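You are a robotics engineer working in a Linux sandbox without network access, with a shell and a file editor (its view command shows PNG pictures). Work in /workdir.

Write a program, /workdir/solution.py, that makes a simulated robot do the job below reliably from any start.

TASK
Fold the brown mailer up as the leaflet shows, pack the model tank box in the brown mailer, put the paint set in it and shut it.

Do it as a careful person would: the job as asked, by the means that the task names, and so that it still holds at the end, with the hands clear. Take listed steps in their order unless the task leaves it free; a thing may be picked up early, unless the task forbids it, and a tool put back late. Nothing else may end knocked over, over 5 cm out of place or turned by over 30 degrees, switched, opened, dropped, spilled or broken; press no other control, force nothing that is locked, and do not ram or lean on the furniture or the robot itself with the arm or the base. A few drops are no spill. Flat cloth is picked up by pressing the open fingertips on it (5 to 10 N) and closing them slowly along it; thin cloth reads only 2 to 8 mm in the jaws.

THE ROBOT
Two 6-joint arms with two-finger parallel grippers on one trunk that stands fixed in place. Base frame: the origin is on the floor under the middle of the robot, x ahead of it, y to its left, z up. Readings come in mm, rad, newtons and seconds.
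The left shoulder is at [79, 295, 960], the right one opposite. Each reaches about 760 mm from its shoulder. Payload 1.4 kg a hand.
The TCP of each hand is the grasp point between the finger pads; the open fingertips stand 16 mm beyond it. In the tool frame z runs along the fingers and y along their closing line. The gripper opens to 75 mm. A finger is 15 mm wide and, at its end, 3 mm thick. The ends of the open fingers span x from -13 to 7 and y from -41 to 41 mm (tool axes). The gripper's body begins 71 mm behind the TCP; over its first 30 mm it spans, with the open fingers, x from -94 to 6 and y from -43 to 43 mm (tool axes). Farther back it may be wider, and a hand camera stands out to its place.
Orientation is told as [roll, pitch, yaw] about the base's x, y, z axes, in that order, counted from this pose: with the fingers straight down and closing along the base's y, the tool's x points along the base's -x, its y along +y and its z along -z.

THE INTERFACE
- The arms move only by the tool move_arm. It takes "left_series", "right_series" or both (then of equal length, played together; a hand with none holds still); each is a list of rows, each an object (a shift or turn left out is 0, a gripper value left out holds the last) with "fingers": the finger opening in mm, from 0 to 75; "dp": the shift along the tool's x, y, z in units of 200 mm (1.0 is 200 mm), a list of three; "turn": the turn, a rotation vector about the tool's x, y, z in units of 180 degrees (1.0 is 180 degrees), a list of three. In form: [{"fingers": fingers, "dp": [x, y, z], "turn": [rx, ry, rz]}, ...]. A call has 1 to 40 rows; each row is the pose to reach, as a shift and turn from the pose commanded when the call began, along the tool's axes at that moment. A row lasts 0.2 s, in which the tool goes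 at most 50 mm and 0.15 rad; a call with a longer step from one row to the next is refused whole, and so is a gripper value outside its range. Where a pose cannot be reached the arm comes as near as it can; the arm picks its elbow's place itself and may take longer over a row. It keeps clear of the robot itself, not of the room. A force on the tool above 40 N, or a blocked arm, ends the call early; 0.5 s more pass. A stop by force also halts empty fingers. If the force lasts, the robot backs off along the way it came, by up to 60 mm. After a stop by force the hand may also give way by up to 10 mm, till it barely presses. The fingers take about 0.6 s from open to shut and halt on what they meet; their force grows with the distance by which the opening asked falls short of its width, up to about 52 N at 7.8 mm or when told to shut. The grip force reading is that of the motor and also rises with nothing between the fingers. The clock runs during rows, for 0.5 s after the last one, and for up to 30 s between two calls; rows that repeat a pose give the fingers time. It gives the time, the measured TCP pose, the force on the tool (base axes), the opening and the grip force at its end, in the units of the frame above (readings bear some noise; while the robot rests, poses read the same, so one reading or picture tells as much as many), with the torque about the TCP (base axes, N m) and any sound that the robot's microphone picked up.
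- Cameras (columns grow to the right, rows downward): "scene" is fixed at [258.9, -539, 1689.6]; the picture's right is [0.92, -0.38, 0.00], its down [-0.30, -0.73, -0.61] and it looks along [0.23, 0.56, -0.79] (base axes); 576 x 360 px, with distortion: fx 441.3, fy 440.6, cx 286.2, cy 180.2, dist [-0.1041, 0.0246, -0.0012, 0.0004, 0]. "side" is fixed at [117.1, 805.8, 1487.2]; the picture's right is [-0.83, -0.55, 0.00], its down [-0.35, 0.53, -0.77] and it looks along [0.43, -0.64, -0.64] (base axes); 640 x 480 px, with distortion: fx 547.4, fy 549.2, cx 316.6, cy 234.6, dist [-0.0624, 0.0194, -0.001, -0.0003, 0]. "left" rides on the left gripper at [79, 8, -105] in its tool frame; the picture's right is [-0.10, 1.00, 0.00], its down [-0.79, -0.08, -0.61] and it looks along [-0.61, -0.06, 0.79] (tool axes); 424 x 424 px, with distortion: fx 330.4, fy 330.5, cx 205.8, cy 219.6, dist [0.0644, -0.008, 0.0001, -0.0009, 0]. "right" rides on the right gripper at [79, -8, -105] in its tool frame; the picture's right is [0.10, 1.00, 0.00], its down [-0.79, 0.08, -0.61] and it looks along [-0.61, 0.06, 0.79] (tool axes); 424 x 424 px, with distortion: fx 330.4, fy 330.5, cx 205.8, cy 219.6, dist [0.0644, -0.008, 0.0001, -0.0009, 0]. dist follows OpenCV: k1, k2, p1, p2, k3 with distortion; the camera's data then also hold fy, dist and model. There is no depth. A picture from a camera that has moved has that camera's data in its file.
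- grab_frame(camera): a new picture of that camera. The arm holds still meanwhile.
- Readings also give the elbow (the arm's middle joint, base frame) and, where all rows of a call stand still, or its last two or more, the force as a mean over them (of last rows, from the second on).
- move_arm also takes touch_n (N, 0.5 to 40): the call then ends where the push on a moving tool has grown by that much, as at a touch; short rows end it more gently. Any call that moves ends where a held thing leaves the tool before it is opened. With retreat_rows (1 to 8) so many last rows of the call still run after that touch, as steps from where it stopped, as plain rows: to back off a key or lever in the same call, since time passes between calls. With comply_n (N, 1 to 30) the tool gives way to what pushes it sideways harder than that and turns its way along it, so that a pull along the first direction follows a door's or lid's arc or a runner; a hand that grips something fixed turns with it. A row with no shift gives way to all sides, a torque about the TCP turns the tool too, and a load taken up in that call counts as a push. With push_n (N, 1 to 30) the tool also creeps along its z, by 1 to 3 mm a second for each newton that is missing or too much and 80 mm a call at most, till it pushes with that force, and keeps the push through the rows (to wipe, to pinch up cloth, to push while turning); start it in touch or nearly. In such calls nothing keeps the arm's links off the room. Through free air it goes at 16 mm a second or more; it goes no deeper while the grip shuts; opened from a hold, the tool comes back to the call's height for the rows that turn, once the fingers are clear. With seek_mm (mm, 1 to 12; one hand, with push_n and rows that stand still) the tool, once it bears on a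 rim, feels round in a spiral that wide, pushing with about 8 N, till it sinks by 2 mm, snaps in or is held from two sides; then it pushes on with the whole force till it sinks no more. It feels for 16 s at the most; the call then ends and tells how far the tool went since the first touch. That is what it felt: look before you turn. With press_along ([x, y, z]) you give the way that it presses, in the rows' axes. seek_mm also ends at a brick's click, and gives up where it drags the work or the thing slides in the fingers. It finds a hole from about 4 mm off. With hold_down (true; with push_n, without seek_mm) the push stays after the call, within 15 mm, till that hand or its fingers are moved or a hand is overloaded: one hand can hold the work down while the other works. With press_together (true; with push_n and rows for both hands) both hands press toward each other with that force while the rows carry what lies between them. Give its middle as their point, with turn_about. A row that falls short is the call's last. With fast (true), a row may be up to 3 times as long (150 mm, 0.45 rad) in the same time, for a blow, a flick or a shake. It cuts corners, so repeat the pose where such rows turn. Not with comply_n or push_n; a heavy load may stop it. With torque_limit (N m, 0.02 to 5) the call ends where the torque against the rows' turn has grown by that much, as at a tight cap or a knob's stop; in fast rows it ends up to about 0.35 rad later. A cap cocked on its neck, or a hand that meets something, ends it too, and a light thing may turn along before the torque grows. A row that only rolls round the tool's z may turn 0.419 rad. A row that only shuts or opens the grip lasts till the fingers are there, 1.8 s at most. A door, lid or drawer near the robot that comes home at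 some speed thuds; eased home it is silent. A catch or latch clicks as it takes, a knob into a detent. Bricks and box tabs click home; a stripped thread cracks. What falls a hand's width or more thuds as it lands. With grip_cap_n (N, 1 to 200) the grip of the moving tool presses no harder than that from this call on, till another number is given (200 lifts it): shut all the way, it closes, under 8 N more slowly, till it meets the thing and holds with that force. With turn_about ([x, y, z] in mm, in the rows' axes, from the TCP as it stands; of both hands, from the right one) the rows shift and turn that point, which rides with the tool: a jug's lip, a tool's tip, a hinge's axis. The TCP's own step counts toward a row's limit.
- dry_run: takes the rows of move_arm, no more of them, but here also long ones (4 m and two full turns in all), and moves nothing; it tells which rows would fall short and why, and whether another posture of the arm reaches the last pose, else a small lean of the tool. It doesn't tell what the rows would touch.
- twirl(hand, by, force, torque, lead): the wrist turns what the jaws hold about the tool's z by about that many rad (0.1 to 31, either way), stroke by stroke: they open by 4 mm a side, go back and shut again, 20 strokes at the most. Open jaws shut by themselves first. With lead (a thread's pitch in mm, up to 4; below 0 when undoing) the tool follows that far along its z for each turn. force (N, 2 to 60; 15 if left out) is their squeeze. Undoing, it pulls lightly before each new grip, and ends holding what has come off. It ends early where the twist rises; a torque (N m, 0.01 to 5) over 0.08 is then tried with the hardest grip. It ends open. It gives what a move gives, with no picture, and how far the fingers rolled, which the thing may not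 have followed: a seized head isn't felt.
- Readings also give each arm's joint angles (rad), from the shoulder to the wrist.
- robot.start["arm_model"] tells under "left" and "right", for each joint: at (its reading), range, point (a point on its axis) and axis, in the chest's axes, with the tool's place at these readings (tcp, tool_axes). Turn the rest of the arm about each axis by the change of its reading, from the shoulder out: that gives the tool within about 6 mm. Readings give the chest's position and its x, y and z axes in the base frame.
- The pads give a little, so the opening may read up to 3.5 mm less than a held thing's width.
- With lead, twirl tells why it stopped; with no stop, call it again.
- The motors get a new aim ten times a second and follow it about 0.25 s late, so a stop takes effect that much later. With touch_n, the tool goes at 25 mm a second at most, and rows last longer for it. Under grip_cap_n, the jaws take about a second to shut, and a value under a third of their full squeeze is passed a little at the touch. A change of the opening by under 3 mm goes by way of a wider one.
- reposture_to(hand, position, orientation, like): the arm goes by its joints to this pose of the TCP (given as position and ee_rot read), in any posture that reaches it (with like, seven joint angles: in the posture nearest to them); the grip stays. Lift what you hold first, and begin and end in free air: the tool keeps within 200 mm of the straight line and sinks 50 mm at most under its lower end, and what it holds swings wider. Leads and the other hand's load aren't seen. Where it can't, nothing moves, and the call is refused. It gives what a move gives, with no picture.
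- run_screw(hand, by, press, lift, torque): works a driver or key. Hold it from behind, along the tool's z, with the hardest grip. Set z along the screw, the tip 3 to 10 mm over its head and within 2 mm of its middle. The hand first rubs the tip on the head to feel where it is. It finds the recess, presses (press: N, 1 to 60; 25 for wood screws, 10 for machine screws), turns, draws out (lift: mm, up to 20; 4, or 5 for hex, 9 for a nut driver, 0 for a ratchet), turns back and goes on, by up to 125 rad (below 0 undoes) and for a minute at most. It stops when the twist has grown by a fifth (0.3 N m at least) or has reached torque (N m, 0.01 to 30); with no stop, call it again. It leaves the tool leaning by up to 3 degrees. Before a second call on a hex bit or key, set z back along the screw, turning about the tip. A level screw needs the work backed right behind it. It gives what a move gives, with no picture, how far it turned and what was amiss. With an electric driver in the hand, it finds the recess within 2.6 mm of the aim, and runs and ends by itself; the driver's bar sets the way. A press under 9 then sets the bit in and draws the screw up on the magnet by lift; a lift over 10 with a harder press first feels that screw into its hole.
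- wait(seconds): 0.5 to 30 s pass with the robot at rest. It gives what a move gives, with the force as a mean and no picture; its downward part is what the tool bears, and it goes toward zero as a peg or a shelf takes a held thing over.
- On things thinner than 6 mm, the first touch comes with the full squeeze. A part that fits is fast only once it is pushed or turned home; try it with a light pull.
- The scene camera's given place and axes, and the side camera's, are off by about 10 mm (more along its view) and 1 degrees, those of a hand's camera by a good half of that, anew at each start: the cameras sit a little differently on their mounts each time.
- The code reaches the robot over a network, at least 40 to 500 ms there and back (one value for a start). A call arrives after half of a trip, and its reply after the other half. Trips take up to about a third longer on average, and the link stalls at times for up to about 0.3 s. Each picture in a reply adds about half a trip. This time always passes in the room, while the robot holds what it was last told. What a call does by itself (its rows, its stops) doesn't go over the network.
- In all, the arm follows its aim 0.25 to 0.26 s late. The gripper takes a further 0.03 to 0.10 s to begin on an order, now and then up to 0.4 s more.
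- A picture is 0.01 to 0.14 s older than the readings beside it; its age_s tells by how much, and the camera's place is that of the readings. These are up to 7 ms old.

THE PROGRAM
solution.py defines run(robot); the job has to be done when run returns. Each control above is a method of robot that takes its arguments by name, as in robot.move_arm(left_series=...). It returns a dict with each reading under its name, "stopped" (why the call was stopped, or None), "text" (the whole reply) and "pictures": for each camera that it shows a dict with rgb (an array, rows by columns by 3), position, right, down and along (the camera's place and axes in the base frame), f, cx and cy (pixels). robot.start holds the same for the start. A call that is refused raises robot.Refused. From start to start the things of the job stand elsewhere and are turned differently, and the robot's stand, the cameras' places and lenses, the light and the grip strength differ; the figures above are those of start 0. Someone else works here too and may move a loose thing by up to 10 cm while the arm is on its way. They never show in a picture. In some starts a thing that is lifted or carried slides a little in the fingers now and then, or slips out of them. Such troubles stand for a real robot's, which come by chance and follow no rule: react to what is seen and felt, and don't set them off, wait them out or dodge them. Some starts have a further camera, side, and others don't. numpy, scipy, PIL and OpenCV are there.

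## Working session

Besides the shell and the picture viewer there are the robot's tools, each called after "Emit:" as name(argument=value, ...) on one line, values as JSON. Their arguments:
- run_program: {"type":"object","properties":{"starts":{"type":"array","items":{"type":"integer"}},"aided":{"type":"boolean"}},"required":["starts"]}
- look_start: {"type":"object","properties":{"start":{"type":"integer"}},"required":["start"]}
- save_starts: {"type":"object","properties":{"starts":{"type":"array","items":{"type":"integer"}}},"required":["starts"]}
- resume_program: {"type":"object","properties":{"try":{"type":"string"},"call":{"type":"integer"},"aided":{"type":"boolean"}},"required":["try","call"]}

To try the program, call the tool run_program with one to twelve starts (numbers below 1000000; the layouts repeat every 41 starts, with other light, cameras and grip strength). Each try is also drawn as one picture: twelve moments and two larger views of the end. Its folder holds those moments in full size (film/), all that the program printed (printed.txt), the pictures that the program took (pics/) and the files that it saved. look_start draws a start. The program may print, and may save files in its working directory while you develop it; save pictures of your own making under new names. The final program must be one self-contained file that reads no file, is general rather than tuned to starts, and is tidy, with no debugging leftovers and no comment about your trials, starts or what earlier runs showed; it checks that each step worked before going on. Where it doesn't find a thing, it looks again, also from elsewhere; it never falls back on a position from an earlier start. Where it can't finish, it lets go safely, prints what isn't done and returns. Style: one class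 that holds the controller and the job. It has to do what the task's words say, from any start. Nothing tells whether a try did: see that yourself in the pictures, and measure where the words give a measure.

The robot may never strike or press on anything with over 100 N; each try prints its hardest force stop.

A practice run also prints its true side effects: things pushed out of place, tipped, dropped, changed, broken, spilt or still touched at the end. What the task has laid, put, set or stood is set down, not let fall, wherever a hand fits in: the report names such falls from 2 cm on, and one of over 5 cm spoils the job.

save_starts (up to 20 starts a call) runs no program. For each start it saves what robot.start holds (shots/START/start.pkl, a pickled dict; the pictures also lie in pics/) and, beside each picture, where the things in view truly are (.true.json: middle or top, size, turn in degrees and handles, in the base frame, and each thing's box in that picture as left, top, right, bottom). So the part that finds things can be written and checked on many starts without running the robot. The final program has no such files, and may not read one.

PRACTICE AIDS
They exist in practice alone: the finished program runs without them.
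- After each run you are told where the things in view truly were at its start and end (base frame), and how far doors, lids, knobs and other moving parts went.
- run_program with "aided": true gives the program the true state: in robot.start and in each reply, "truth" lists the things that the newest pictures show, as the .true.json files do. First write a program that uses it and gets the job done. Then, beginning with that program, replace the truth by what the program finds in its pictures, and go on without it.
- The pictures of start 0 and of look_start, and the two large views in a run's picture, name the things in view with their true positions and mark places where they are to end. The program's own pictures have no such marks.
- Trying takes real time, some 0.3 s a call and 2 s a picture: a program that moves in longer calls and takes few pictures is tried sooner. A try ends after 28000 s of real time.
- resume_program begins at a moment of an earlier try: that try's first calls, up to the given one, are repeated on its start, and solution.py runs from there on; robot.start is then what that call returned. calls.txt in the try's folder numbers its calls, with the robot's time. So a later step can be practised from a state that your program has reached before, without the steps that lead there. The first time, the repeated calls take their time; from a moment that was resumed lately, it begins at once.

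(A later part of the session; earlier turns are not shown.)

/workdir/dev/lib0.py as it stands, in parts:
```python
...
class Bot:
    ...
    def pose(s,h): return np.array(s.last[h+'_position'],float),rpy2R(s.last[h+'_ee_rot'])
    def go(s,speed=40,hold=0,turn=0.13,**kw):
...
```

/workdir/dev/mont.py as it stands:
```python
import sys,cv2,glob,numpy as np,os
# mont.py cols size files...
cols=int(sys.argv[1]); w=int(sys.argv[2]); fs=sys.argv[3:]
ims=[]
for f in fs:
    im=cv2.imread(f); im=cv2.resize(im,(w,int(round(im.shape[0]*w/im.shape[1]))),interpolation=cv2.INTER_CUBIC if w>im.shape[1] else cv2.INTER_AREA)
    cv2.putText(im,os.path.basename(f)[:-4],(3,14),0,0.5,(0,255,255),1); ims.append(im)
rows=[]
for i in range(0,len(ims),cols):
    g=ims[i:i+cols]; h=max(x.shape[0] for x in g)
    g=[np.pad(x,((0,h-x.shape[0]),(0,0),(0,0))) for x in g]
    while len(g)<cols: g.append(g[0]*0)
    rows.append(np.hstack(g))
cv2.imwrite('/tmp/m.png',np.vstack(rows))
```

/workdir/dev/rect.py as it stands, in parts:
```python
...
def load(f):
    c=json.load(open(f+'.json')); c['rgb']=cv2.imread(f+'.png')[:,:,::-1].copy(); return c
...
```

View /tmp/m.png

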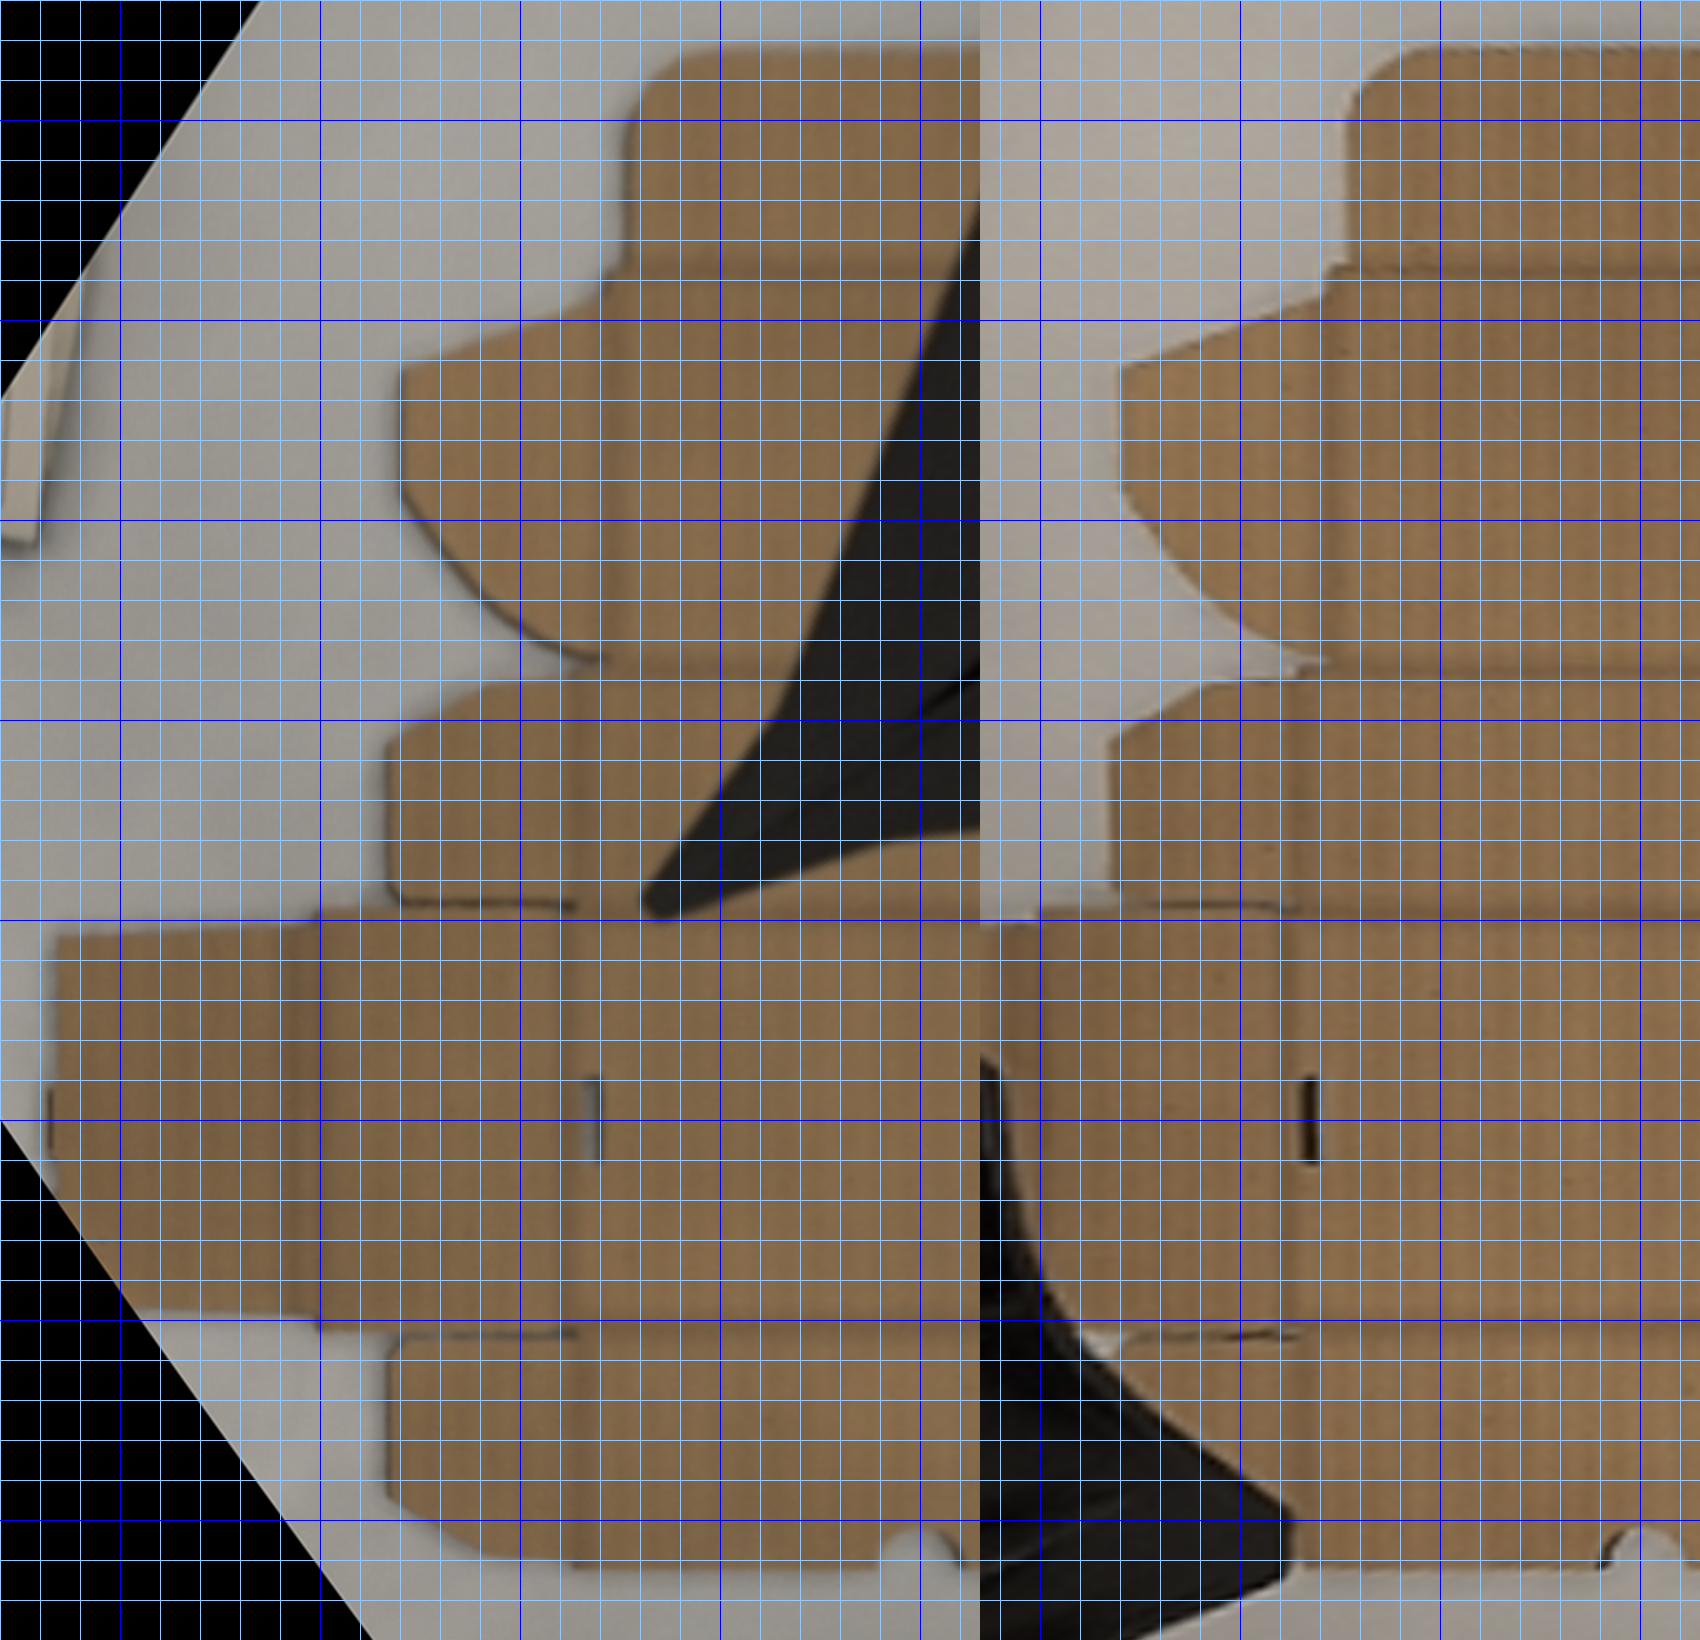

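```bash
cd /workdir
cat >> dev/lib0.py <<'E'
    def truth(s,r=None):
        r=r or s.last
        return {t['name'].replace('brown mailer ',''):t for t in r.get('truth',[])}
    def st(s,tag='',cam=None):
        T=s.truth(s.r.grab_frame(camera=cam) if cam else None)
        m=T.get('brown mailer')
        print(tag,'|',(m['centre'],m['yaw'],m['tilt']) if m else None,{''.join(w[0] for w in n.split()):t['now'] for n,t in T.items() if 'now' in t and abs(t['now'])>0.9})
        return T
    def frame(s,T):
        m=T['brown mailer']; s.Rm=Rot.from_euler('z',m['yaw'],degrees=True).as_matrix(); s.cm=np.array([*m['centre'][:2],750.])
    def M(s,u,v,z): return s.cm+s.Rm@np.array([u,v,z],float)
    def tool(s,z,y):
        z=s.Rm@np.array(z,float); z/=np.linalg.norm(z); y=s.Rm@np.array(y,float); y-=z*(y@z); y/=np.linalg.norm(y)
        return np.c_[np.cross(y,z),y,z]
    def tip(s,p,R,g=0,off=(0,0,16)): return (s.M(*p)-R@np.array(off,float),R,g)
    def tp(s,h):
        p,R=s.pose(h); return s.Rm.T@(p+R@[0,0,16]-s.cm)
    def tr(s,h,tag=''):
        p,R=s.cmd[h]; print(tag,h,'tip',s.tp(h),'cmd',s.Rm.T@(p+R@[0,0,16]-s.cm),'F',s.Rm.T@np.array(s.last[h+'_contact_force']),'op',s.last[h+'_opening'],[l for l in s.last['text'].split('\n') if 'sound' in l or 'reach' in l or 'click' in l or 'heard' in l])
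E
cat > dev/e2.py <<'E'
def run(robot):
    b=Bot(robot); b.frame(b.st())
    Rr=b.tool([-0.3,0,-1],[-1,0,0]); Rl=b.tool([0.5,0,-0.87],[-1,0,0])
    b.go(right=b.tip((40,0,60),Rr),left=b.tip((-240,0,60),Rl))
    b.go(right=b.tip((40,0,15),Rr),left=b.tip((-240,0,15),Rl))
    for z in (10,5,0,-5,-10,-15):
        b.go(right=b.tip((40,0,z),Rr),left=b.tip((-240,0,max(z,-5)),Rl),hold=2); b.tr('right',z); b.tr('left',z)
    b.st('down','left'); b.st('','side')
    for u in (-225,-218,-212,-206):
        b.go(left=b.tip((u,0,-4),Rl),speed=5); b.tr('left',u); b.st(u)
    b.st('in','left');b.st('','scene')
    for a in (3,6,10,20,30):
        r=120; b.go(left=b.tip((-88-r*np.cos(np.radians(a)),0,r*np.sin(np.radians(a))-2),Rl),speed=5); b.tr('left',a); b.st(a)
    b.st('up','scene')
    b.go(left=b.tip((-240,0,40),Rl),speed=15); b.st('released','scene')
    robot.wait(seconds=3); b.st('later','scene')
E
cat dev/lib0.py dev/e2.py > solution.py
```

```text
(no output)
```

Emit:
run_program(starts=[6], aided=true)

```text
start 6: the program ran to its end; ended at 27 s after 26 calls; force stops 0; side effects: mailer is still touched; picture: runs/005_start6/film.png
truly, at the start (base frame, mm): brown mailer middle [359.0, -21.0, 751.0], turned -83.0 degrees; model tank box middle [369.0, 354.0, 760.0], turned -59.0 degrees; brown mailer inside top [363.0, -20.0, 753.0], turned -83.0 degrees; paint set middle [631.0, -86.0, 758.0], turned -169.0 degrees; brown mailer left wall top middle [342.0, 131.0, 751.0], turned to -0.0 degrees (shut 90.0, open 0.0); brown mailer right front ear middle [292.0, -137.0, 751.0], turned to -0.0 degrees (shut 90.0, open 0.0); brown mailer left inner wall middle [338.0, 164.0, 751.0], turned to -0.0 degrees (shut 90.0, open 0.0); brown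 mailer left outer wall middle [346.0, 97.0, 751.0], turned to 0.0 degrees (shut 90.0, open 0.0); brown mailer right outer wall middle [373.0, -139.0, 751.0], turned to 0.0 degrees (shut 90.0, open 0.0); brown mailer left front ear middle [267.0, 77.0, 751.0], turned to -0.0 degrees (shut 90.0, open 0.0); brown mailer front wall middle [278.0, -30.0, 751.0], turned to 0.0 degrees (shut 90.0, open 0.0); brown mailer right wall top middle [377.0, -173.0, 751.0], turned to -0.0 degrees (shut 90.0, open 0.0); brown mailer right inner wall middle [381.0, -206.0, 751.0], turned to -0.0 degrees (shut 90.0, open 0.0); brown mailer left back ear middle [427.0, 95.0, 751.0], turned to 0.0 degrees (shut 90.0, open 0.0); brown mailer right back ear middle [452.0, -119.0, 751.0], turned to 0.0 degrees (shut 90.0, open 0.0); brown mailer back wall middle [441.0, -12.0, 751.0], turned to -0.0 degrees (shut 90.0, open 0.0)
truly, at the end (base frame, mm): brown mailer middle [359.0, -21.0, 751.0], turned -83.0 degrees; model tank box middle [369.0, 354.0, 760.0], turned -59.0 degrees; brown mailer inside top [363.0, -20.0, 753.0], turned -83.0 degrees; paint set middle [631.0, -86.0, 758.0], turned -169.0 degrees; brown mailer right outer wall middle [373.0, -139.0, 751.0], turned to 0.0 degrees (shut 90.0, open 0.0); brown mailer left inner wall middle [338.0, 164.0, 752.0], turned to -0.0 degrees (shut 90.0, open 0.0); brown mailer back wall middle [441.0, -11.0, 751.0], turned to 0.0 degrees (shut 90.0, open 0.0); brown mailer front wall middle [278.0, -30.0, 751.0], turned to 0.0 degrees (shut 90.0, open 0.0); brown mailer right back ear middle [452.0, -118.0, 751.0], turned to 0.0 degrees (shut 90.0, open 0.0); brown mailer right front ear middle [292.0, -137.0, 752.0], turned to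 0.0 degrees (shut 90.0, open 0.0); brown mailer left wall top middle [342.0, 131.0, 752.0], turned to -0.0 degrees (shut 90.0, open 0.0); brown mailer right wall top middle [377.0, -173.0, 752.0], turned to -0.0 degrees (shut 90.0, open 0.0); brown mailer left outer wall middle [346.0, 97.0, 751.0], turned to 0.0 degrees (shut 90.0, open 0.0); brown mailer right inner wall middle [381.0, -205.0, 752.0], turned to -0.0 degrees (shut 90.0, open 0.0); brown mailer lid middle [521.0, -2.0, 752.0], turned to -0.0 degrees (shut 90.0, open 0.0); brown mailer left back ear middle [427.0, 95.0, 752.0], turned to 0.0 degrees (shut 90.0, open 0.0)
truly, parts that move: brown mailer left wall top turns from 90 (shut) to 0 (open) degrees: -0 at the start, -0 to -0 on the way, -0 at the end; brown mailer right front ear turns from 90 (shut) to 0 (open) degrees: -0 at the start, -0 to -0 on the way, 0 at the end; brown mailer left inner wall turns from 90 (shut) to 0 (open) degrees: -0 at the start, -0 to -0 on the way, -0 at the end; brown mailer left outer wall turns from 90 (shut) to 0 (open) degrees: 0 at the start, 0 to 0 on the way, 0 at the end; brown mailer right outer wall turns from 90 (shut) to 0 (open) degrees: 0 at the start, 0 to 0 on the way, 0 at the end; brown mailer left front ear turns from 90 (shut) to 0 (open) degrees: -0 at the start, -0 to -0 on the way, 0 at the end; brown mailer front wall turns from 90 (shut) to 0 (open) degrees: 0 at the start, 0 to 0 on the way, 0 at the end; brown mailer right wall top turns from 90 (shut) to 0 (open) degrees: -0 at the start, -0 to -0 on the way, -0 at the end
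0) {}
10 right tip [39.1  1.4 14.6] cmd [40. -0. 10.] F [-0.8 -0.2  0.7] op 0.0 []
10 left tip [-239.9    1.9   11.6] cmd [-240.   -0.   10.] F [0.7 0.2 1. ] op 0.0 []
5 right tip [39.1  1.4 10.3] cmd [40. -0.  5.] F [-0.1 -0.2  1.5] op 0.0 []
5 left tip [-240.3    2.3    7. ] cmd [-240.   -0.    5.] F [0.1 0.5 0.8] op 0.0 []
0 right tip [39.1  1.7  4.4] cmd [40. -0.  0.] F [0.1 0.6 0.3] op 0.0 []
0 left tip [-240.1    1.6    2.1] cmd [-240.   -0.    0.] F [ 0.4 -0.   0.6] op 0.0 []
-5 right tip [38.7  1.8  3.9] cmd [40. -0. -5.] F [-1.1 -0.3  3.8] op 0.0 []
-5 left tip [-240.     1.5    1.5] cmd [-240.   -0.   -5.] F [-0.9 -1.2  4.3] op 0.0 []
-10 right tip [38.5  1.7  3.6] cmd [ 40.  -0. -10.] F [ 0.7 -1.8  5.6] op 0.0 []
-10 left tip [-240.     1.5    1.5] cmd [-240.   -0.   -5.] F [-0.6 -0.   4.7] op 0.0 []
-15 right tip [37.8  1.2  3.4] cmd [ 40.  -0. -15.] F [ 1.6 -1.9  7.7] op 0.0 []
-15 left tip [-239.9    1.5    1.4] cmd [-240.   -0.   -5.] F [-0.4  0.1  5.2] op 0.0 []
down | ([359.0, -21.0, 751.0], -83.0, 0) {}
 | ([359.0, -21.0, 751.0], -83.0, 0) {}
-225 left tip [-237.5    1.2    1.2] cmd [-225.   -0.   -4.] F [-10.    0.4  10.8] op 0.0 []
-225 | ([359.0, -21.0, 751.0], -83.0, 0) {}
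-218 left tip [-236.8    1.     1.3] cmd [-218.   -0.   -4.] F [-11.3   1.6  11.9] op 0.0 []
-218 | ([359.0, -21.0, 751.0], -83.0, 0) {}
-212 left tip [-236.4    1.     1.4] cmd [-212.   -0.   -4.] F [-13.4   2.3  11.6] op 0.0 []
-212 | ([359.0, -21.0, 751.0], -83.0, 0) {}
-206 left tip [-236.     1.1    1. ] cmd [-206.   -0.   -4.] F [-15.6   1.1  15.1] op 0.0 []
-206 | ([359.0, -21.0, 751.0], -83.0, 0) {}
in | ([359.0, -21.0, 751.0], -83.0, 0) {}
 | ([359.0, -21.0, 751.0], -83.0, 0) {}
3 left tip [-210.1    2.3    7.1] cmd [-207.8   -0.     4.3] F [-0.1  0.6  2.1] op 0.0 []
3 | ([359.0, -21.0, 751.0], -83.0, 0) {}
6 left tip [-209.1    2.3    7.5] cmd [-207.3   -0.    10.5] F [0.7 0.5 0. ] op 0.0 []
6 | ([359.0, -21.0, 751.0], -83.0, 0) {}
10 left tip [-209.5   -1.4   13.6] cmd [-206.2   -0.    18.8] F [-0.1 -0.8 -1.3] op 0.0 []
10 | ([359.0, -21.0, 751.0], -83.0, 0) {}
20 left tip [-205.    -2.4   33.7] cmd [-200.8    0.    39. ] F [ 0.1 -0.8 -1.5] op 0.0 []
20 | ([359.0, -21.0, 751.0], -83.0, 0) {}
30 left tip [-195.3   -2.    52.2] cmd [-191.9    0.    58. ] F [ 0.1 -0.7 -2.3] op 0.0 []
30 | ([359.0, -21.0, 751.0], -83.0, 0) {}
up | ([359.0, -21.0, 751.0], -83.0, 0) {}
released | ([359.0, -21.0, 751.0], -83.0, 0) {}
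later | ([359.0, -21.0, 751.0], -83.0, 0) {}
```

```bash
cd /workdir; cat > dev/e3.py <<'E'
def run(robot):
    b=Bot(robot); b.frame(b.st())
    Rr=b.tool([-0.3,0,-1],[-1,0,0]); Rl=b.tool([0.2,0,-1],[-1,0,0])
    b.go(right=b.tip((40,0,60),Rr),left=b.tip((-228,0,60),Rl))
    b.go(right=b.tip((40,0,15),Rr),left=b.tip((-228,0,15),Rl))
    b.go(right=b.tip((40,0,-25),Rr),left=b.tip((-228,0,-4),Rl),speed=6); b.tr('right'); b.tr('left')
    for u,z in ((-224,1),(-218,2),(-212,3),(-206,3),(-202,3)):
        b.go(left=b.tip((u,0,z),Rl),speed=3); b.tr('left',u)
    b.st('in','left')
    for a in (3,6,10,20,30):
        r=116; b.go(left=b.tip((-88-r*np.cos(np.radians(a)),0,r*np.sin(np.radians(a))+3),Rl),speed=4); b.tr('left',a); b.st(a)
    b.st('up','scene')
    b.go(left=b.tip((-240,0,40),Rl),speed=15); b.st('released','scene')
    robot.wait(seconds=3); b.st('later','scene')
E
cat dev/lib0.py dev/e3.py > solution.py
```

```text
(no output)
```

Emit:
run_program(starts=[6], aided=true)

```text
start 6: the program ran to its end; ended at 23 s after 19 calls; force stops 0; side effects: mailer is still touched; picture: runs/006_start6/film.png
truly, at the start (base frame, mm): brown mailer middle [359.0, -21.0, 751.0], turned -83.0 degrees; model tank box middle [369.0, 354.0, 760.0], turned -59.0 degrees; brown mailer inside top [363.0, -20.0, 753.0], turned -83.0 degrees; paint set middle [631.0, -86.0, 758.0], turned -169.0 degrees; brown mailer left wall top middle [342.0, 131.0, 751.0], turned to -0.0 degrees (shut 90.0, open 0.0); brown mailer right front ear middle [292.0, -137.0, 751.0], turned to -0.0 degrees (shut 90.0, open 0.0); brown mailer left inner wall middle [338.0, 164.0, 751.0], turned to -0.0 degrees (shut 90.0, open 0.0); brown mailer left outer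 wall middle [346.0, 97.0, 751.0], turned to 0.0 degrees (shut 90.0, open 0.0); brown mailer right outer wall middle [373.0, -139.0, 751.0], turned to 0.0 degrees (shut 90.0, open 0.0); brown mailer left front ear middle [267.0, 77.0, 751.0], turned to -0.0 degrees (shut 90.0, open 0.0); brown mailer front wall middle [278.0, -30.0, 751.0], turned to 0.0 degrees (shut 90.0, open 0.0); brown mailer right wall top middle [377.0, -173.0, 751.0], turned to -0.0 degrees (shut 90.0, open 0.0); brown mailer right inner wall middle [381.0, -206.0, 751.0], turned to -0.0 degrees (shut 90.0, open 0.0); brown mailer left back ear middle [427.0, 95.0, 751.0], turned to 0.0 degrees (shut 90.0, open 0.0); brown mailer right back ear middle [452.0, -119.0, 751.0], turned to 0.0 degrees (shut 90.0, open 0.0); brown mailer back wall middle [441.0, -12.0, 751.0], turned to -0.0 degrees (shut 90.0, open 0.0)
truly, at the end (base frame, mm): brown mailer middle [360.0, -21.0, 751.0], turned -83.0 degrees; model tank box middle [369.0, 354.0, 760.0], turned -59.0 degrees; brown mailer inside top [363.0, -20.0, 753.0], turned -83.0 degrees; paint set middle [631.0, -86.0, 758.0], turned -169.0 degrees; brown mailer left inner wall middle [338.0, 164.0, 753.0], turned to -0.0 degrees (shut 90.0, open 0.0); brown mailer right outer wall middle [373.0, -139.0, 751.0], turned to 0.0 degrees (shut 90.0, open 0.0); brown mailer back wall middle [441.0, -11.0, 751.0], turned to 0.0 degrees (shut 90.0, open 0.0); brown mailer front wall middle [278.0, -30.0, 751.0], turned to 0.0 degrees (shut 90.0, open 0.0); brown mailer left wall top middle [342.0, 131.0, 752.0], turned to 0.0 degrees (shut 90.0, open 0.0); brown mailer right back ear middle [452.0, -118.0, 751.0], turned to 0.0 degrees (shut 90.0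, open 0.0); brown mailer right front ear middle [292.0, -137.0, 752.0], turned to 0.0 degrees (shut 90.0, open 0.0); brown mailer right wall top middle [377.0, -173.0, 752.0], turned to -0.0 degrees (shut 90.0, open 0.0); brown mailer left outer wall middle [346.0, 98.0, 752.0], turned to 0.7 degrees (shut 90.0, open 0.0); brown mailer right inner wall middle [381.0, -205.0, 752.0], turned to -0.0 degrees (shut 90.0, open 0.0); brown mailer left front ear middle [267.0, 77.0, 752.0], turned to 0.0 degrees (shut 90.0, open 0.0); brown mailer lid middle [521.0, -2.0, 752.0], turned to -0.0 degrees (shut 90.0, open 0.0)
truly, parts that move: brown mailer left wall top turns from 90 (shut) to 0 (open) degrees: -0 at the start, -0 to -0 on the way, 0 at the end; brown mailer right front ear turns from 90 (shut) to 0 (open) degrees: -0 at the start, -0 to -0 on the way, 0 at the end; brown mailer left inner wall turns from 90 (shut) to 0 (open) degrees: -0 at the start, -0 to -0 on the way, -0 at the end; brown mailer left outer wall turns from 90 (shut) to 0 (open) degrees: 0 at the start, 0 to 0.8 on the way, 0.7 at the end; brown mailer right outer wall turns from 90 (shut) to 0 (open) degrees: 0 at the start, 0 to 0 on the way, 0 at the end; brown mailer left front ear turns from 90 (shut) to 0 (open) degrees: -0 at the start, -0 to -0 on the way, 0 at the end; brown mailer front wall turns from 90 (shut) to 0 (open) degrees: 0 at the start, 0 to 0 on the way, 0 at the end; brown mailer right wall top turns from 90 (shut) to 0 (open) degrees: -0 at the start, -0 to -0 on the way, -0 at the end
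 | ([359.0, -21.0, 751.0], -83.0, 0) {}
 right tip [37.5  1.9  2.7] cmd [ 40.  -0. -25.] F [ 3.3 -3.2 13.5] op 0.0 []
 left tip [-227.2    2.9    0.1] cmd [-228.    0.   -4.] F [ 0.1 -1.2  3.1] op 0.0 []
-224 left tip [-225.7    1.6    0.7] cmd [-224.   -0.    1.] F [-0.1 -1.2 -0.3] op 0.0 []
-218 left tip [-220.4   -0.6    1.1] cmd [-218.   -0.    2.] F [-1.4 -1.6  0.4] op 0.0 []
-212 left tip [-217.5   -1.3    2.3] cmd [-212.   -0.    3.] F [-3.5 -1.1 -0.1] op 0.0 []
-206 left tip [-216.7   -1.     1.6] cmd [-206.   -0.    3.] F [-3.9 -2.9  1.1] op 0.0 []
-202 left tip [-216.5   -1.     1.3] cmd [-202.   -0.    3.] F [-6.1 -1.1  1.6] op 0.0 []
in | ([359.0, -21.0, 751.0], -83.0, 0) {}
3 left tip [-216.8   -1.     3.1] cmd [-203.8   -0.     9.1] F [-3.2 -0.5 -1.5] op 0.0 []
3 | ([359.0, -21.0, 751.0], -83.0, 0) {}
6 left tip [-208.2   -1.2    9.7] cmd [-203.4   -0.    15.1] F [-0.9  0.9 -1.4] op 0.0 []
6 | ([359.0, -21.0, 751.0], -83.0, 0) {}
10 left tip [-206.8   -1.7   17. ] cmd [-202.2    0.    23.1] F [-0.8  0.2 -1.7] op 0.0 []
10 | ([359.0, -21.0, 751.0], -83.0, 0) {}
20 left tip [-201.7   -1.9   36.9] cmd [-197.    -0.    42.7] F [ 0.5  0.1 -2. ] op 0.0 []
20 | ([359.0, -21.0, 751.0], -83.0, 0) {}
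30 left tip [-192.4   -2.3   55.5] cmd [-188.5    0.    61. ] F [-0.8 -0.4 -3.3] op 0.0 []
30 | ([360.0, -21.0, 751.0], -83.0, 0) {}
up | ([360.0, -21.0, 751.0], -83.0, 0) {}
released | ([360.0, -21.0, 751.0], -83.0, 0) {}
later | ([360.0, -21.0, 751.0], -83.0, 0) {}
```

```bash
cd /workdir
ls runs/006_start6/pics; python3 - <<'E'
import cv2,glob,numpy as np
f=sorted(glob.glob('/workdir/runs/006_start6/pics/*left.png'))[-1]
im=cv2.imread(f); a=cv2.resize(im,None,fx=2,fy=2,interpolation=cv2.INTER_CUBIC); b=cv2.resize(im[130:236,158:264],None,fx=8,fy=8,interpolation=cv2.INTER_CUBIC)
cv2.imwrite('/tmp/m.png',np.hstack([a,b]))
E
```

```text
000_left.json
000_left.png
000_right.json
000_right.png
000_scene.json
000_scene.png
000_side.json
000_side.png
010_left.json
010_left.png
018_scene.json
018_scene.png
020_scene.json
020_scene.png
022_scene.json
022_scene.png
```

View /tmp/m.png

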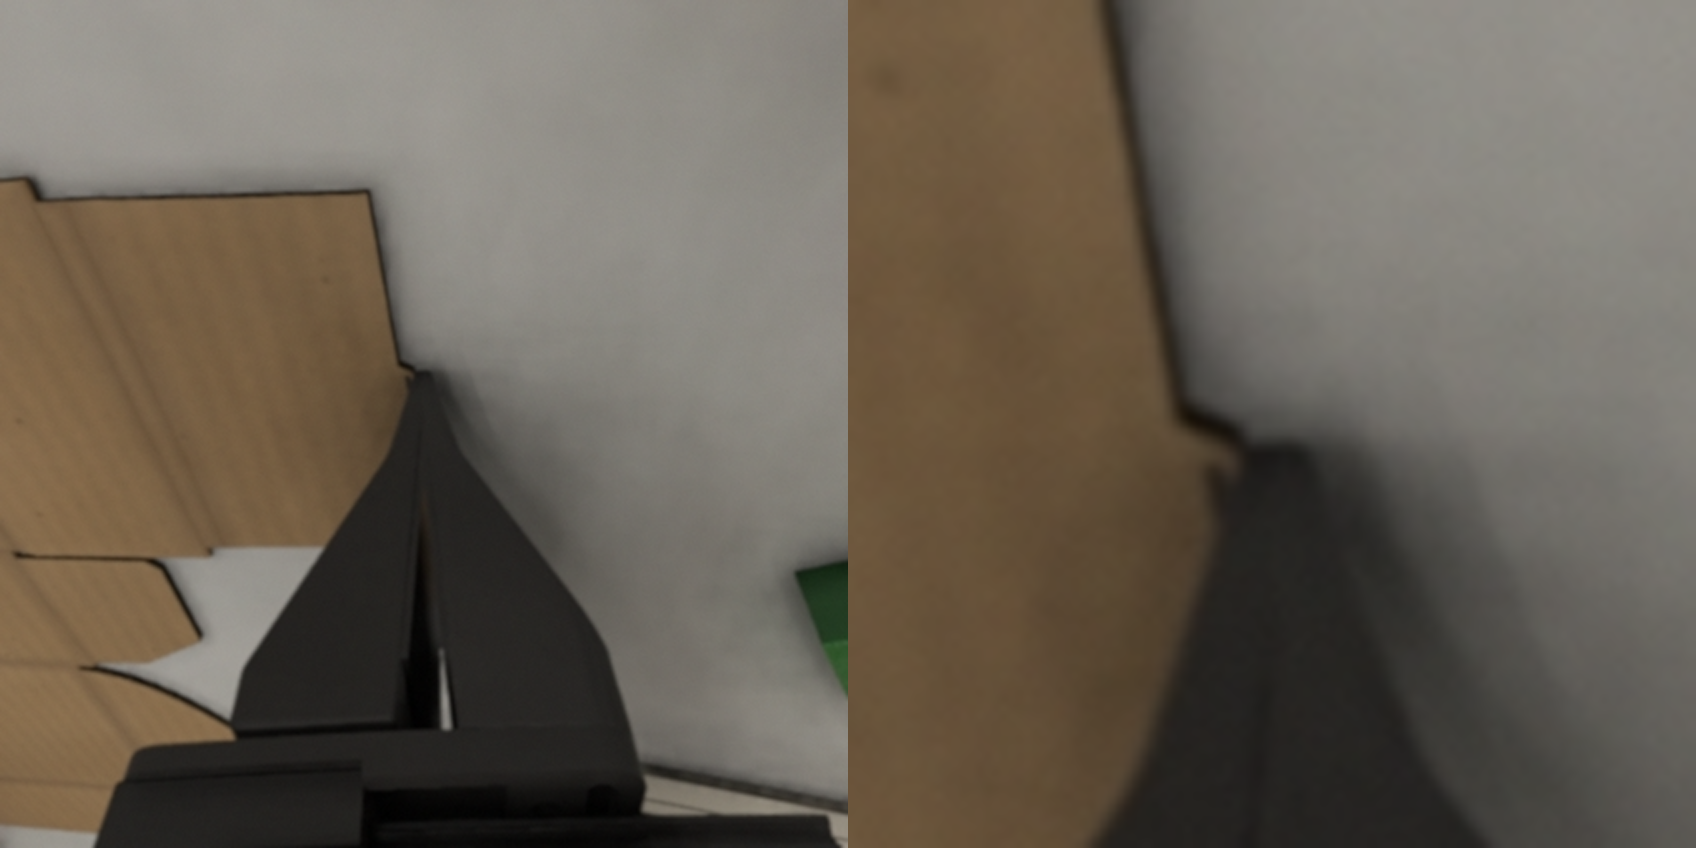

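```bash
cd /workdir; sed -i "s/abs(t\['now'\])>0.9/abs(t['now'])>0.25/" dev/lib0.py; cat >> dev/lib0.py <<'E'
    def ang(s,n):
        return s.truth().get(n,{}).get('now')
E
cat > dev/e4.py <<'E'
def run(robot):
    b=Bot(robot); b.frame(b.st())
    Rr=b.tool([-0.3,0,-1],[-1,0,0])
    b.go(right=b.tip((40,0,60),Rr))
    b.go(right=b.tip((40,0,15),Rr)); b.go(right=b.tip((40,0,-25),Rr),speed=8)
    def tl(a): return [np.sin(np.radians(a)),0,-np.cos(np.radians(a))]
    V=[('closed30',b.tool(tl(30),[-1,0,0]),0,(0,0,16),6),
       ('open15',b.tool(tl(15),[-1,0,0]),60,(0,31,16),6),
       ('open45',b.tool(tl(45),[-1,0,0]),60,(0,31,16),6),
       ('open45soft',b.tool(tl(45),[-1,0,0]),60,(0,31,16),3),
       ('side30',b.tool(tl(30),[0,1,0]),0,(3,0,16),6),
       ('side50',b.tool(tl(50),[0,1,0]),0,(3,0,16),6)]
    for name,R,g,off,F in V:
        T=lambda u,z: b.tip((u,-20,z),R,g,off)
        def tp():
            p,Q=b.pose('left'); return b.Rm.T@(p+Q@np.array(off,float)-b.cm)
        b.go(left=[T(-226,60),T(-226,16)]); b.go(left=T(-226,-7),speed=6); z0=tp()[2]
        b.go(left=[T(-224,z0-2),T(-218,z0),T(-217+F/0.4,z0)],speed=3)
        out=[f'{tp()} F{b.Rm.T@np.array(b.last["left_contact_force"])}']
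        for z in (6,9,12,18,26):
            b.go(left=T(-217+F/0.4+z*z/240,z0+z),speed=2); out.append(f'{tp()[[0,2]]} {b.ang("left outer wall")}/{b.ang("left wall top")}/{b.ang("left inner wall")}')
        print(name,z0.round(1),*out)
        b.go(left=[T(-245,z0+26),T(-245,70)],speed=20); b.st(name,'scene')
        if (b.ang('left outer wall') or 0)>0.5:
            Rv=b.tool(tl(0),[-1,0,0]); b.go(left=[b.tip((-190,0,70),Rv),b.tip((-190,0,10),Rv),b.tip((-190,0,-6),Rv),b.tip((-190,0,60),Rv)],speed=20); b.st('flat')
E
cat dev/lib0.py dev/e4.py > solution.py
```

```text
(no output)
```

Emit:
run_program(starts=[6], aided=true)

```text
start 6: the program ran to its end; ended at 94 s after 63 calls; force stops 0; side effects: mailer is still touched; picture: runs/007_start6/film.png
truly, at the start (base frame, mm): brown mailer middle [359.0, -21.0, 751.0], turned -83.0 degrees; model tank box middle [369.0, 354.0, 760.0], turned -59.0 degrees; brown mailer inside top [363.0, -20.0, 753.0], turned -83.0 degrees; paint set middle [631.0, -86.0, 758.0], turned -169.0 degrees; brown mailer left wall top middle [342.0, 131.0, 751.0], turned to -0.0 degrees (shut 90.0, open 0.0); brown mailer right front ear middle [292.0, -137.0, 751.0], turned to -0.0 degrees (shut 90.0, open 0.0); brown mailer left inner wall middle [338.0, 164.0, 751.0], turned to -0.0 degrees (shut 90.0, open 0.0); brown mailer left outer wall middle [346.0, 97.0, 751.0], turned to 0.0 degrees (shut 90.0, open 0.0); brown mailer right outer wall middle [373.0, -139.0, 751.0], turned to 0.0 degrees (shut 90.0, open 0.0); brown mailer left front ear middle [267.0, 77.0, 751.0], turned to -0.0 degrees (shut 90.0, open 0.0); brown mailer front wall middle [278.0, -30.0, 751.0], turned to 0.0 degrees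 (shut 90.0, open 0.0); brown mailer right wall top middle [377.0, -173.0, 751.0], turned to -0.0 degrees (shut 90.0, open 0.0); brown mailer right inner wall middle [381.0, -206.0, 751.0], turned to -0.0 degrees (shut 90.0, open 0.0); brown mailer left back ear middle [427.0, 95.0, 751.0], turned to 0.0 degrees (shut 90.0, open 0.0); brown mailer right back ear middle [452.0, -119.0, 751.0], turned to 0.0 degrees (shut 90.0, open 0.0); brown mailer back wall middle [441.0, -12.0, 751.0], turned to -0.0 degrees (shut 90.0, open 0.0)
truly, at the end (base frame, mm): brown mailer middle [360.0, -20.0, 751.0], turned -83.0 degrees; model tank box middle [369.0, 354.0, 760.0], turned -59.0 degrees; brown mailer inside top [364.0, -19.0, 753.0], turned -83.0 degrees; paint set middle [631.0, -86.0, 758.0], turned -169.0 degrees; brown mailer right outer wall middle [373.0, -138.0, 751.0], turned to 0.0 degrees (shut 90.0, open 0.0); brown mailer back wall middle [441.0, -10.0, 751.0], turned to 0.0 degrees (shut 90.0, open 0.0); brown mailer front wall middle [279.0, -29.0, 752.0], turned to 0.0 degrees (shut 90.0, open 0.0); brown mailer right back ear middle [452.0, -117.0, 752.0], turned to 0.0 degrees (shut 90.0, open 0.0); brown mailer left inner wall middle [338.0, 165.0, 752.0], turned to 0.0 degrees (shut 90.0, open 0.0); brown mailer right front ear middle [292.0, -136.0, 752.0], turned to 0.0 degrees (shut 90.0, open 0.0); brown mailer right wall top middle [377.0, -172.0, 752.0], turned to -0.0 degrees (shut 90.0, open 0.0); brown mailer left wall top middle [342.0, 132.0, 752.0], turned to -0.0 degrees (shut 90.0, open 0.0); brown mailer right inner wall middle [381.0, -204.0, 752.0], turned to -0.0 degrees (shut 90.0, open 0.0); brown mailer left outer wall middle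 [346.0, 98.0, 751.0], turned to 0.0 degrees (shut 90.0, open 0.0); brown mailer lid middle [521.0, -1.0, 752.0], turned to -0.0 degrees (shut 90.0, open 0.0); brown mailer left back ear middle [427.0, 96.0, 752.0], turned to 0.0 degrees (shut 90.0, open 0.0)
truly, parts that move: brown mailer left wall top turns from 90 (shut) to 0 (open) degrees: -0 at the start, -0.2 to 4 on the way, -0 at the end; brown mailer right front ear turns from 90 (shut) to 0 (open) degrees: -0 at the start, -0 to -0 on the way, 0 at the end; brown mailer left inner wall turns from 90 (shut) to 0 (open) degrees: -0 at the start, -0 to 3.7 on the way, 0 at the end; brown mailer left outer wall turns from 90 (shut) to 0 (open) degrees: 0 at the start, 0 to 5.3 on the way, 0 at the end; brown mailer right outer wall turns from 90 (shut) to 0 (open) degrees: 0 at the start, 0 to 0 on the way, 0 at the end; brown mailer left front ear turns from 90 (shut) to 0 (open) degrees: -0 at the start, -0 to -0 on the way, 0 at the end; brown mailer front wall turns from 90 (shut) to 0 (open) degrees: 0 at the start, 0 to 0 on the way, 0 at the end; brown mailer right wall top turns from 90 (shut) to 0 (open) degrees: -0 at the start, -0 to -0 on the way, -0 at the end
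 | ([359.0, -21.0, 751.0], -83.0, 0) {}
closed30 1.4 [-214.4  -18.2    1.7] F[-8.   0.4  6.7] [-214.3    2.1] 0.0/-0.0/-0.0 [-214.2    2.5] 0.0/-0.0/-0.0 [-205.5    8.4] 0.1/-0.0/-0.0 [-204.1   13.7] 0.1/-0.0/-0.0 [-202.4   22. ] 0.1/-0.0/-0.0
closed30 | ([360.0, -21.0, 751.0], -83.0, 0) {}
open15 0.3 [-213.   -19.9    0.7] F[-3.3 -2.5  1.8] [-212.9    1.4] 0.2/-0.0/-0.0 [-213.     2.4] 0.6/-0.0/-0.0 [-212.9    6.3] 1.8/0.5/0.3 [-212.3   11.7] 3.2/1.7/1.4 [-211.8   19.3] 5.3/3.1/2.7
open15 | ([360.0, -20.0, 751.0], -83.0, 0) {'liw': 0.9, 'lwt': 0.7}
open45 2.4 [-213.9  -18.     3.1] F[-8.1  1.4  5.4] [-213.7    3.4] 0.0/0.6/0.7 [-213.6    3.5] 0.0/0.6/0.7 [-213.9    6.7] 1.4/0.6/0.7 [-213.4   11.6] 2.6/1.9/1.6 [-212.7   18.5] 3.7/4.0/3.7
open45 | ([360.0, -20.0, 751.0], -83.0, 0) {'liw': 0.8, 'lwt': 0.6}
open45soft 2.4 [-219.6  -15.1    3. ] F[-6.7  3.1  5.3] [-217.5    3.5] 0.0/0.6/0.7 [-217.3    4.6] 0.5/0.6/0.7 [-217.3    8.1] 1.8/0.8/0.7 [-216.8   13.2] 3.0/2.1/1.8 [-215.9   20.8] 4.9/3.9/3.5
open45soft | ([360.0, -20.0, 751.0], -83.0, 0) {'liw': 0.8, 'lwt': 0.6}
side30 1.2 [-222.7  -18.9    1.4] F[-8.4 -1.6  8.2] [-216.1    2.9] 0.1/-0.2/0.0 [-214.4    3.8] 0.1/-0.2/0.0 [-207.7    7.9] 0.1/-0.2/0.0 [-204.6   14.9] 0.1/-0.2/0.0 [-202.4   22.4] 0.1/-0.2/0.0
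side30 | ([360.0, -20.0, 751.0], -83.0, 0) {}
side50 2.3 [-215.1  -18.2    3. ] F[-12.2  -0.5  11.6] [-215.2    3.4] 0.0/-0.1/0.1 [-215.6    3.4] 0.0/-0.1/0.1 [-214.7    4.4] 0.0/-0.0/0.0 [-204.4   15.7] 0.0/-0.0/0.0 [-202.8   22.7] 0.0/-0.0/0.0
side50 | ([360.0, -20.0, 751.0], -83.0, 0) {}
```

```bash
cd /workdir
cat > dev/e5.py <<'E'
def run(robot):
    b=Bot(robot); b.frame(b.st())
    Rr=b.tool([-0.4,0,-1],[-1,0,0])
    b.go(right=b.tip((70,35,60),Rr))
    b.go(right=b.tip((70,35,15),Rr)); b.go(right=b.tip((70,35,-25),Rr),speed=8)
    g=60; off=np.array([0,-31,16.]); u=-40
    def RR(a): return b.tool([0,np.sin(np.radians(a)),-np.cos(np.radians(a))],[0,1,0])
    R=RR(25)
    T=lambda v,z,R=R: b.tip((u,v,z),R,g,off)
    def tp():
        p,Q=b.pose('left'); return b.Rm.T@(p+Q@off-b.cm)
    b.go(left=[T(-122,90),T(-122,16)]); b.go(left=T(-122,-7),speed=6); z0=tp()[2]
    b.go(left=[T(-120,z0-2),T(-114,z0),T(-101,z0)],speed=3); print(tp()); b.st('in','left')
    def arc(a0,a1,r=48):
        return [T(-51.5-r*np.cos(np.radians(a)),2+r*np.sin(np.radians(a)),RR(25 if a<90 else 25+(a-90)*0.6)) for a in np.linspace(a0,a1,int(abs(a1-a0)/8)+2)[1:]]
    b.go(left=T(-101,z0+12),speed=2); b.st('lift')
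    b.go(left=arc(14,30),speed=4); b.st('30','side'); a=30
    for m in (45,60,90,90.1,110,130,150):
        b.go(left=arc(a,m),speed=10); b.st(f'at {m} {tp()}'); b.tr('left')
        if m==90.1: robot.wait(seconds=8); b.st('held')
        if m in(90,150): b.st('','side')
        b.go(left=arc(m,20),speed=15); a=20; b.st(' back')
        if m in(90,150): robot.wait(seconds=5); b.st('  later')
E
cat dev/lib0.py dev/e5.py > solution.py
```

```text
(no output)
```

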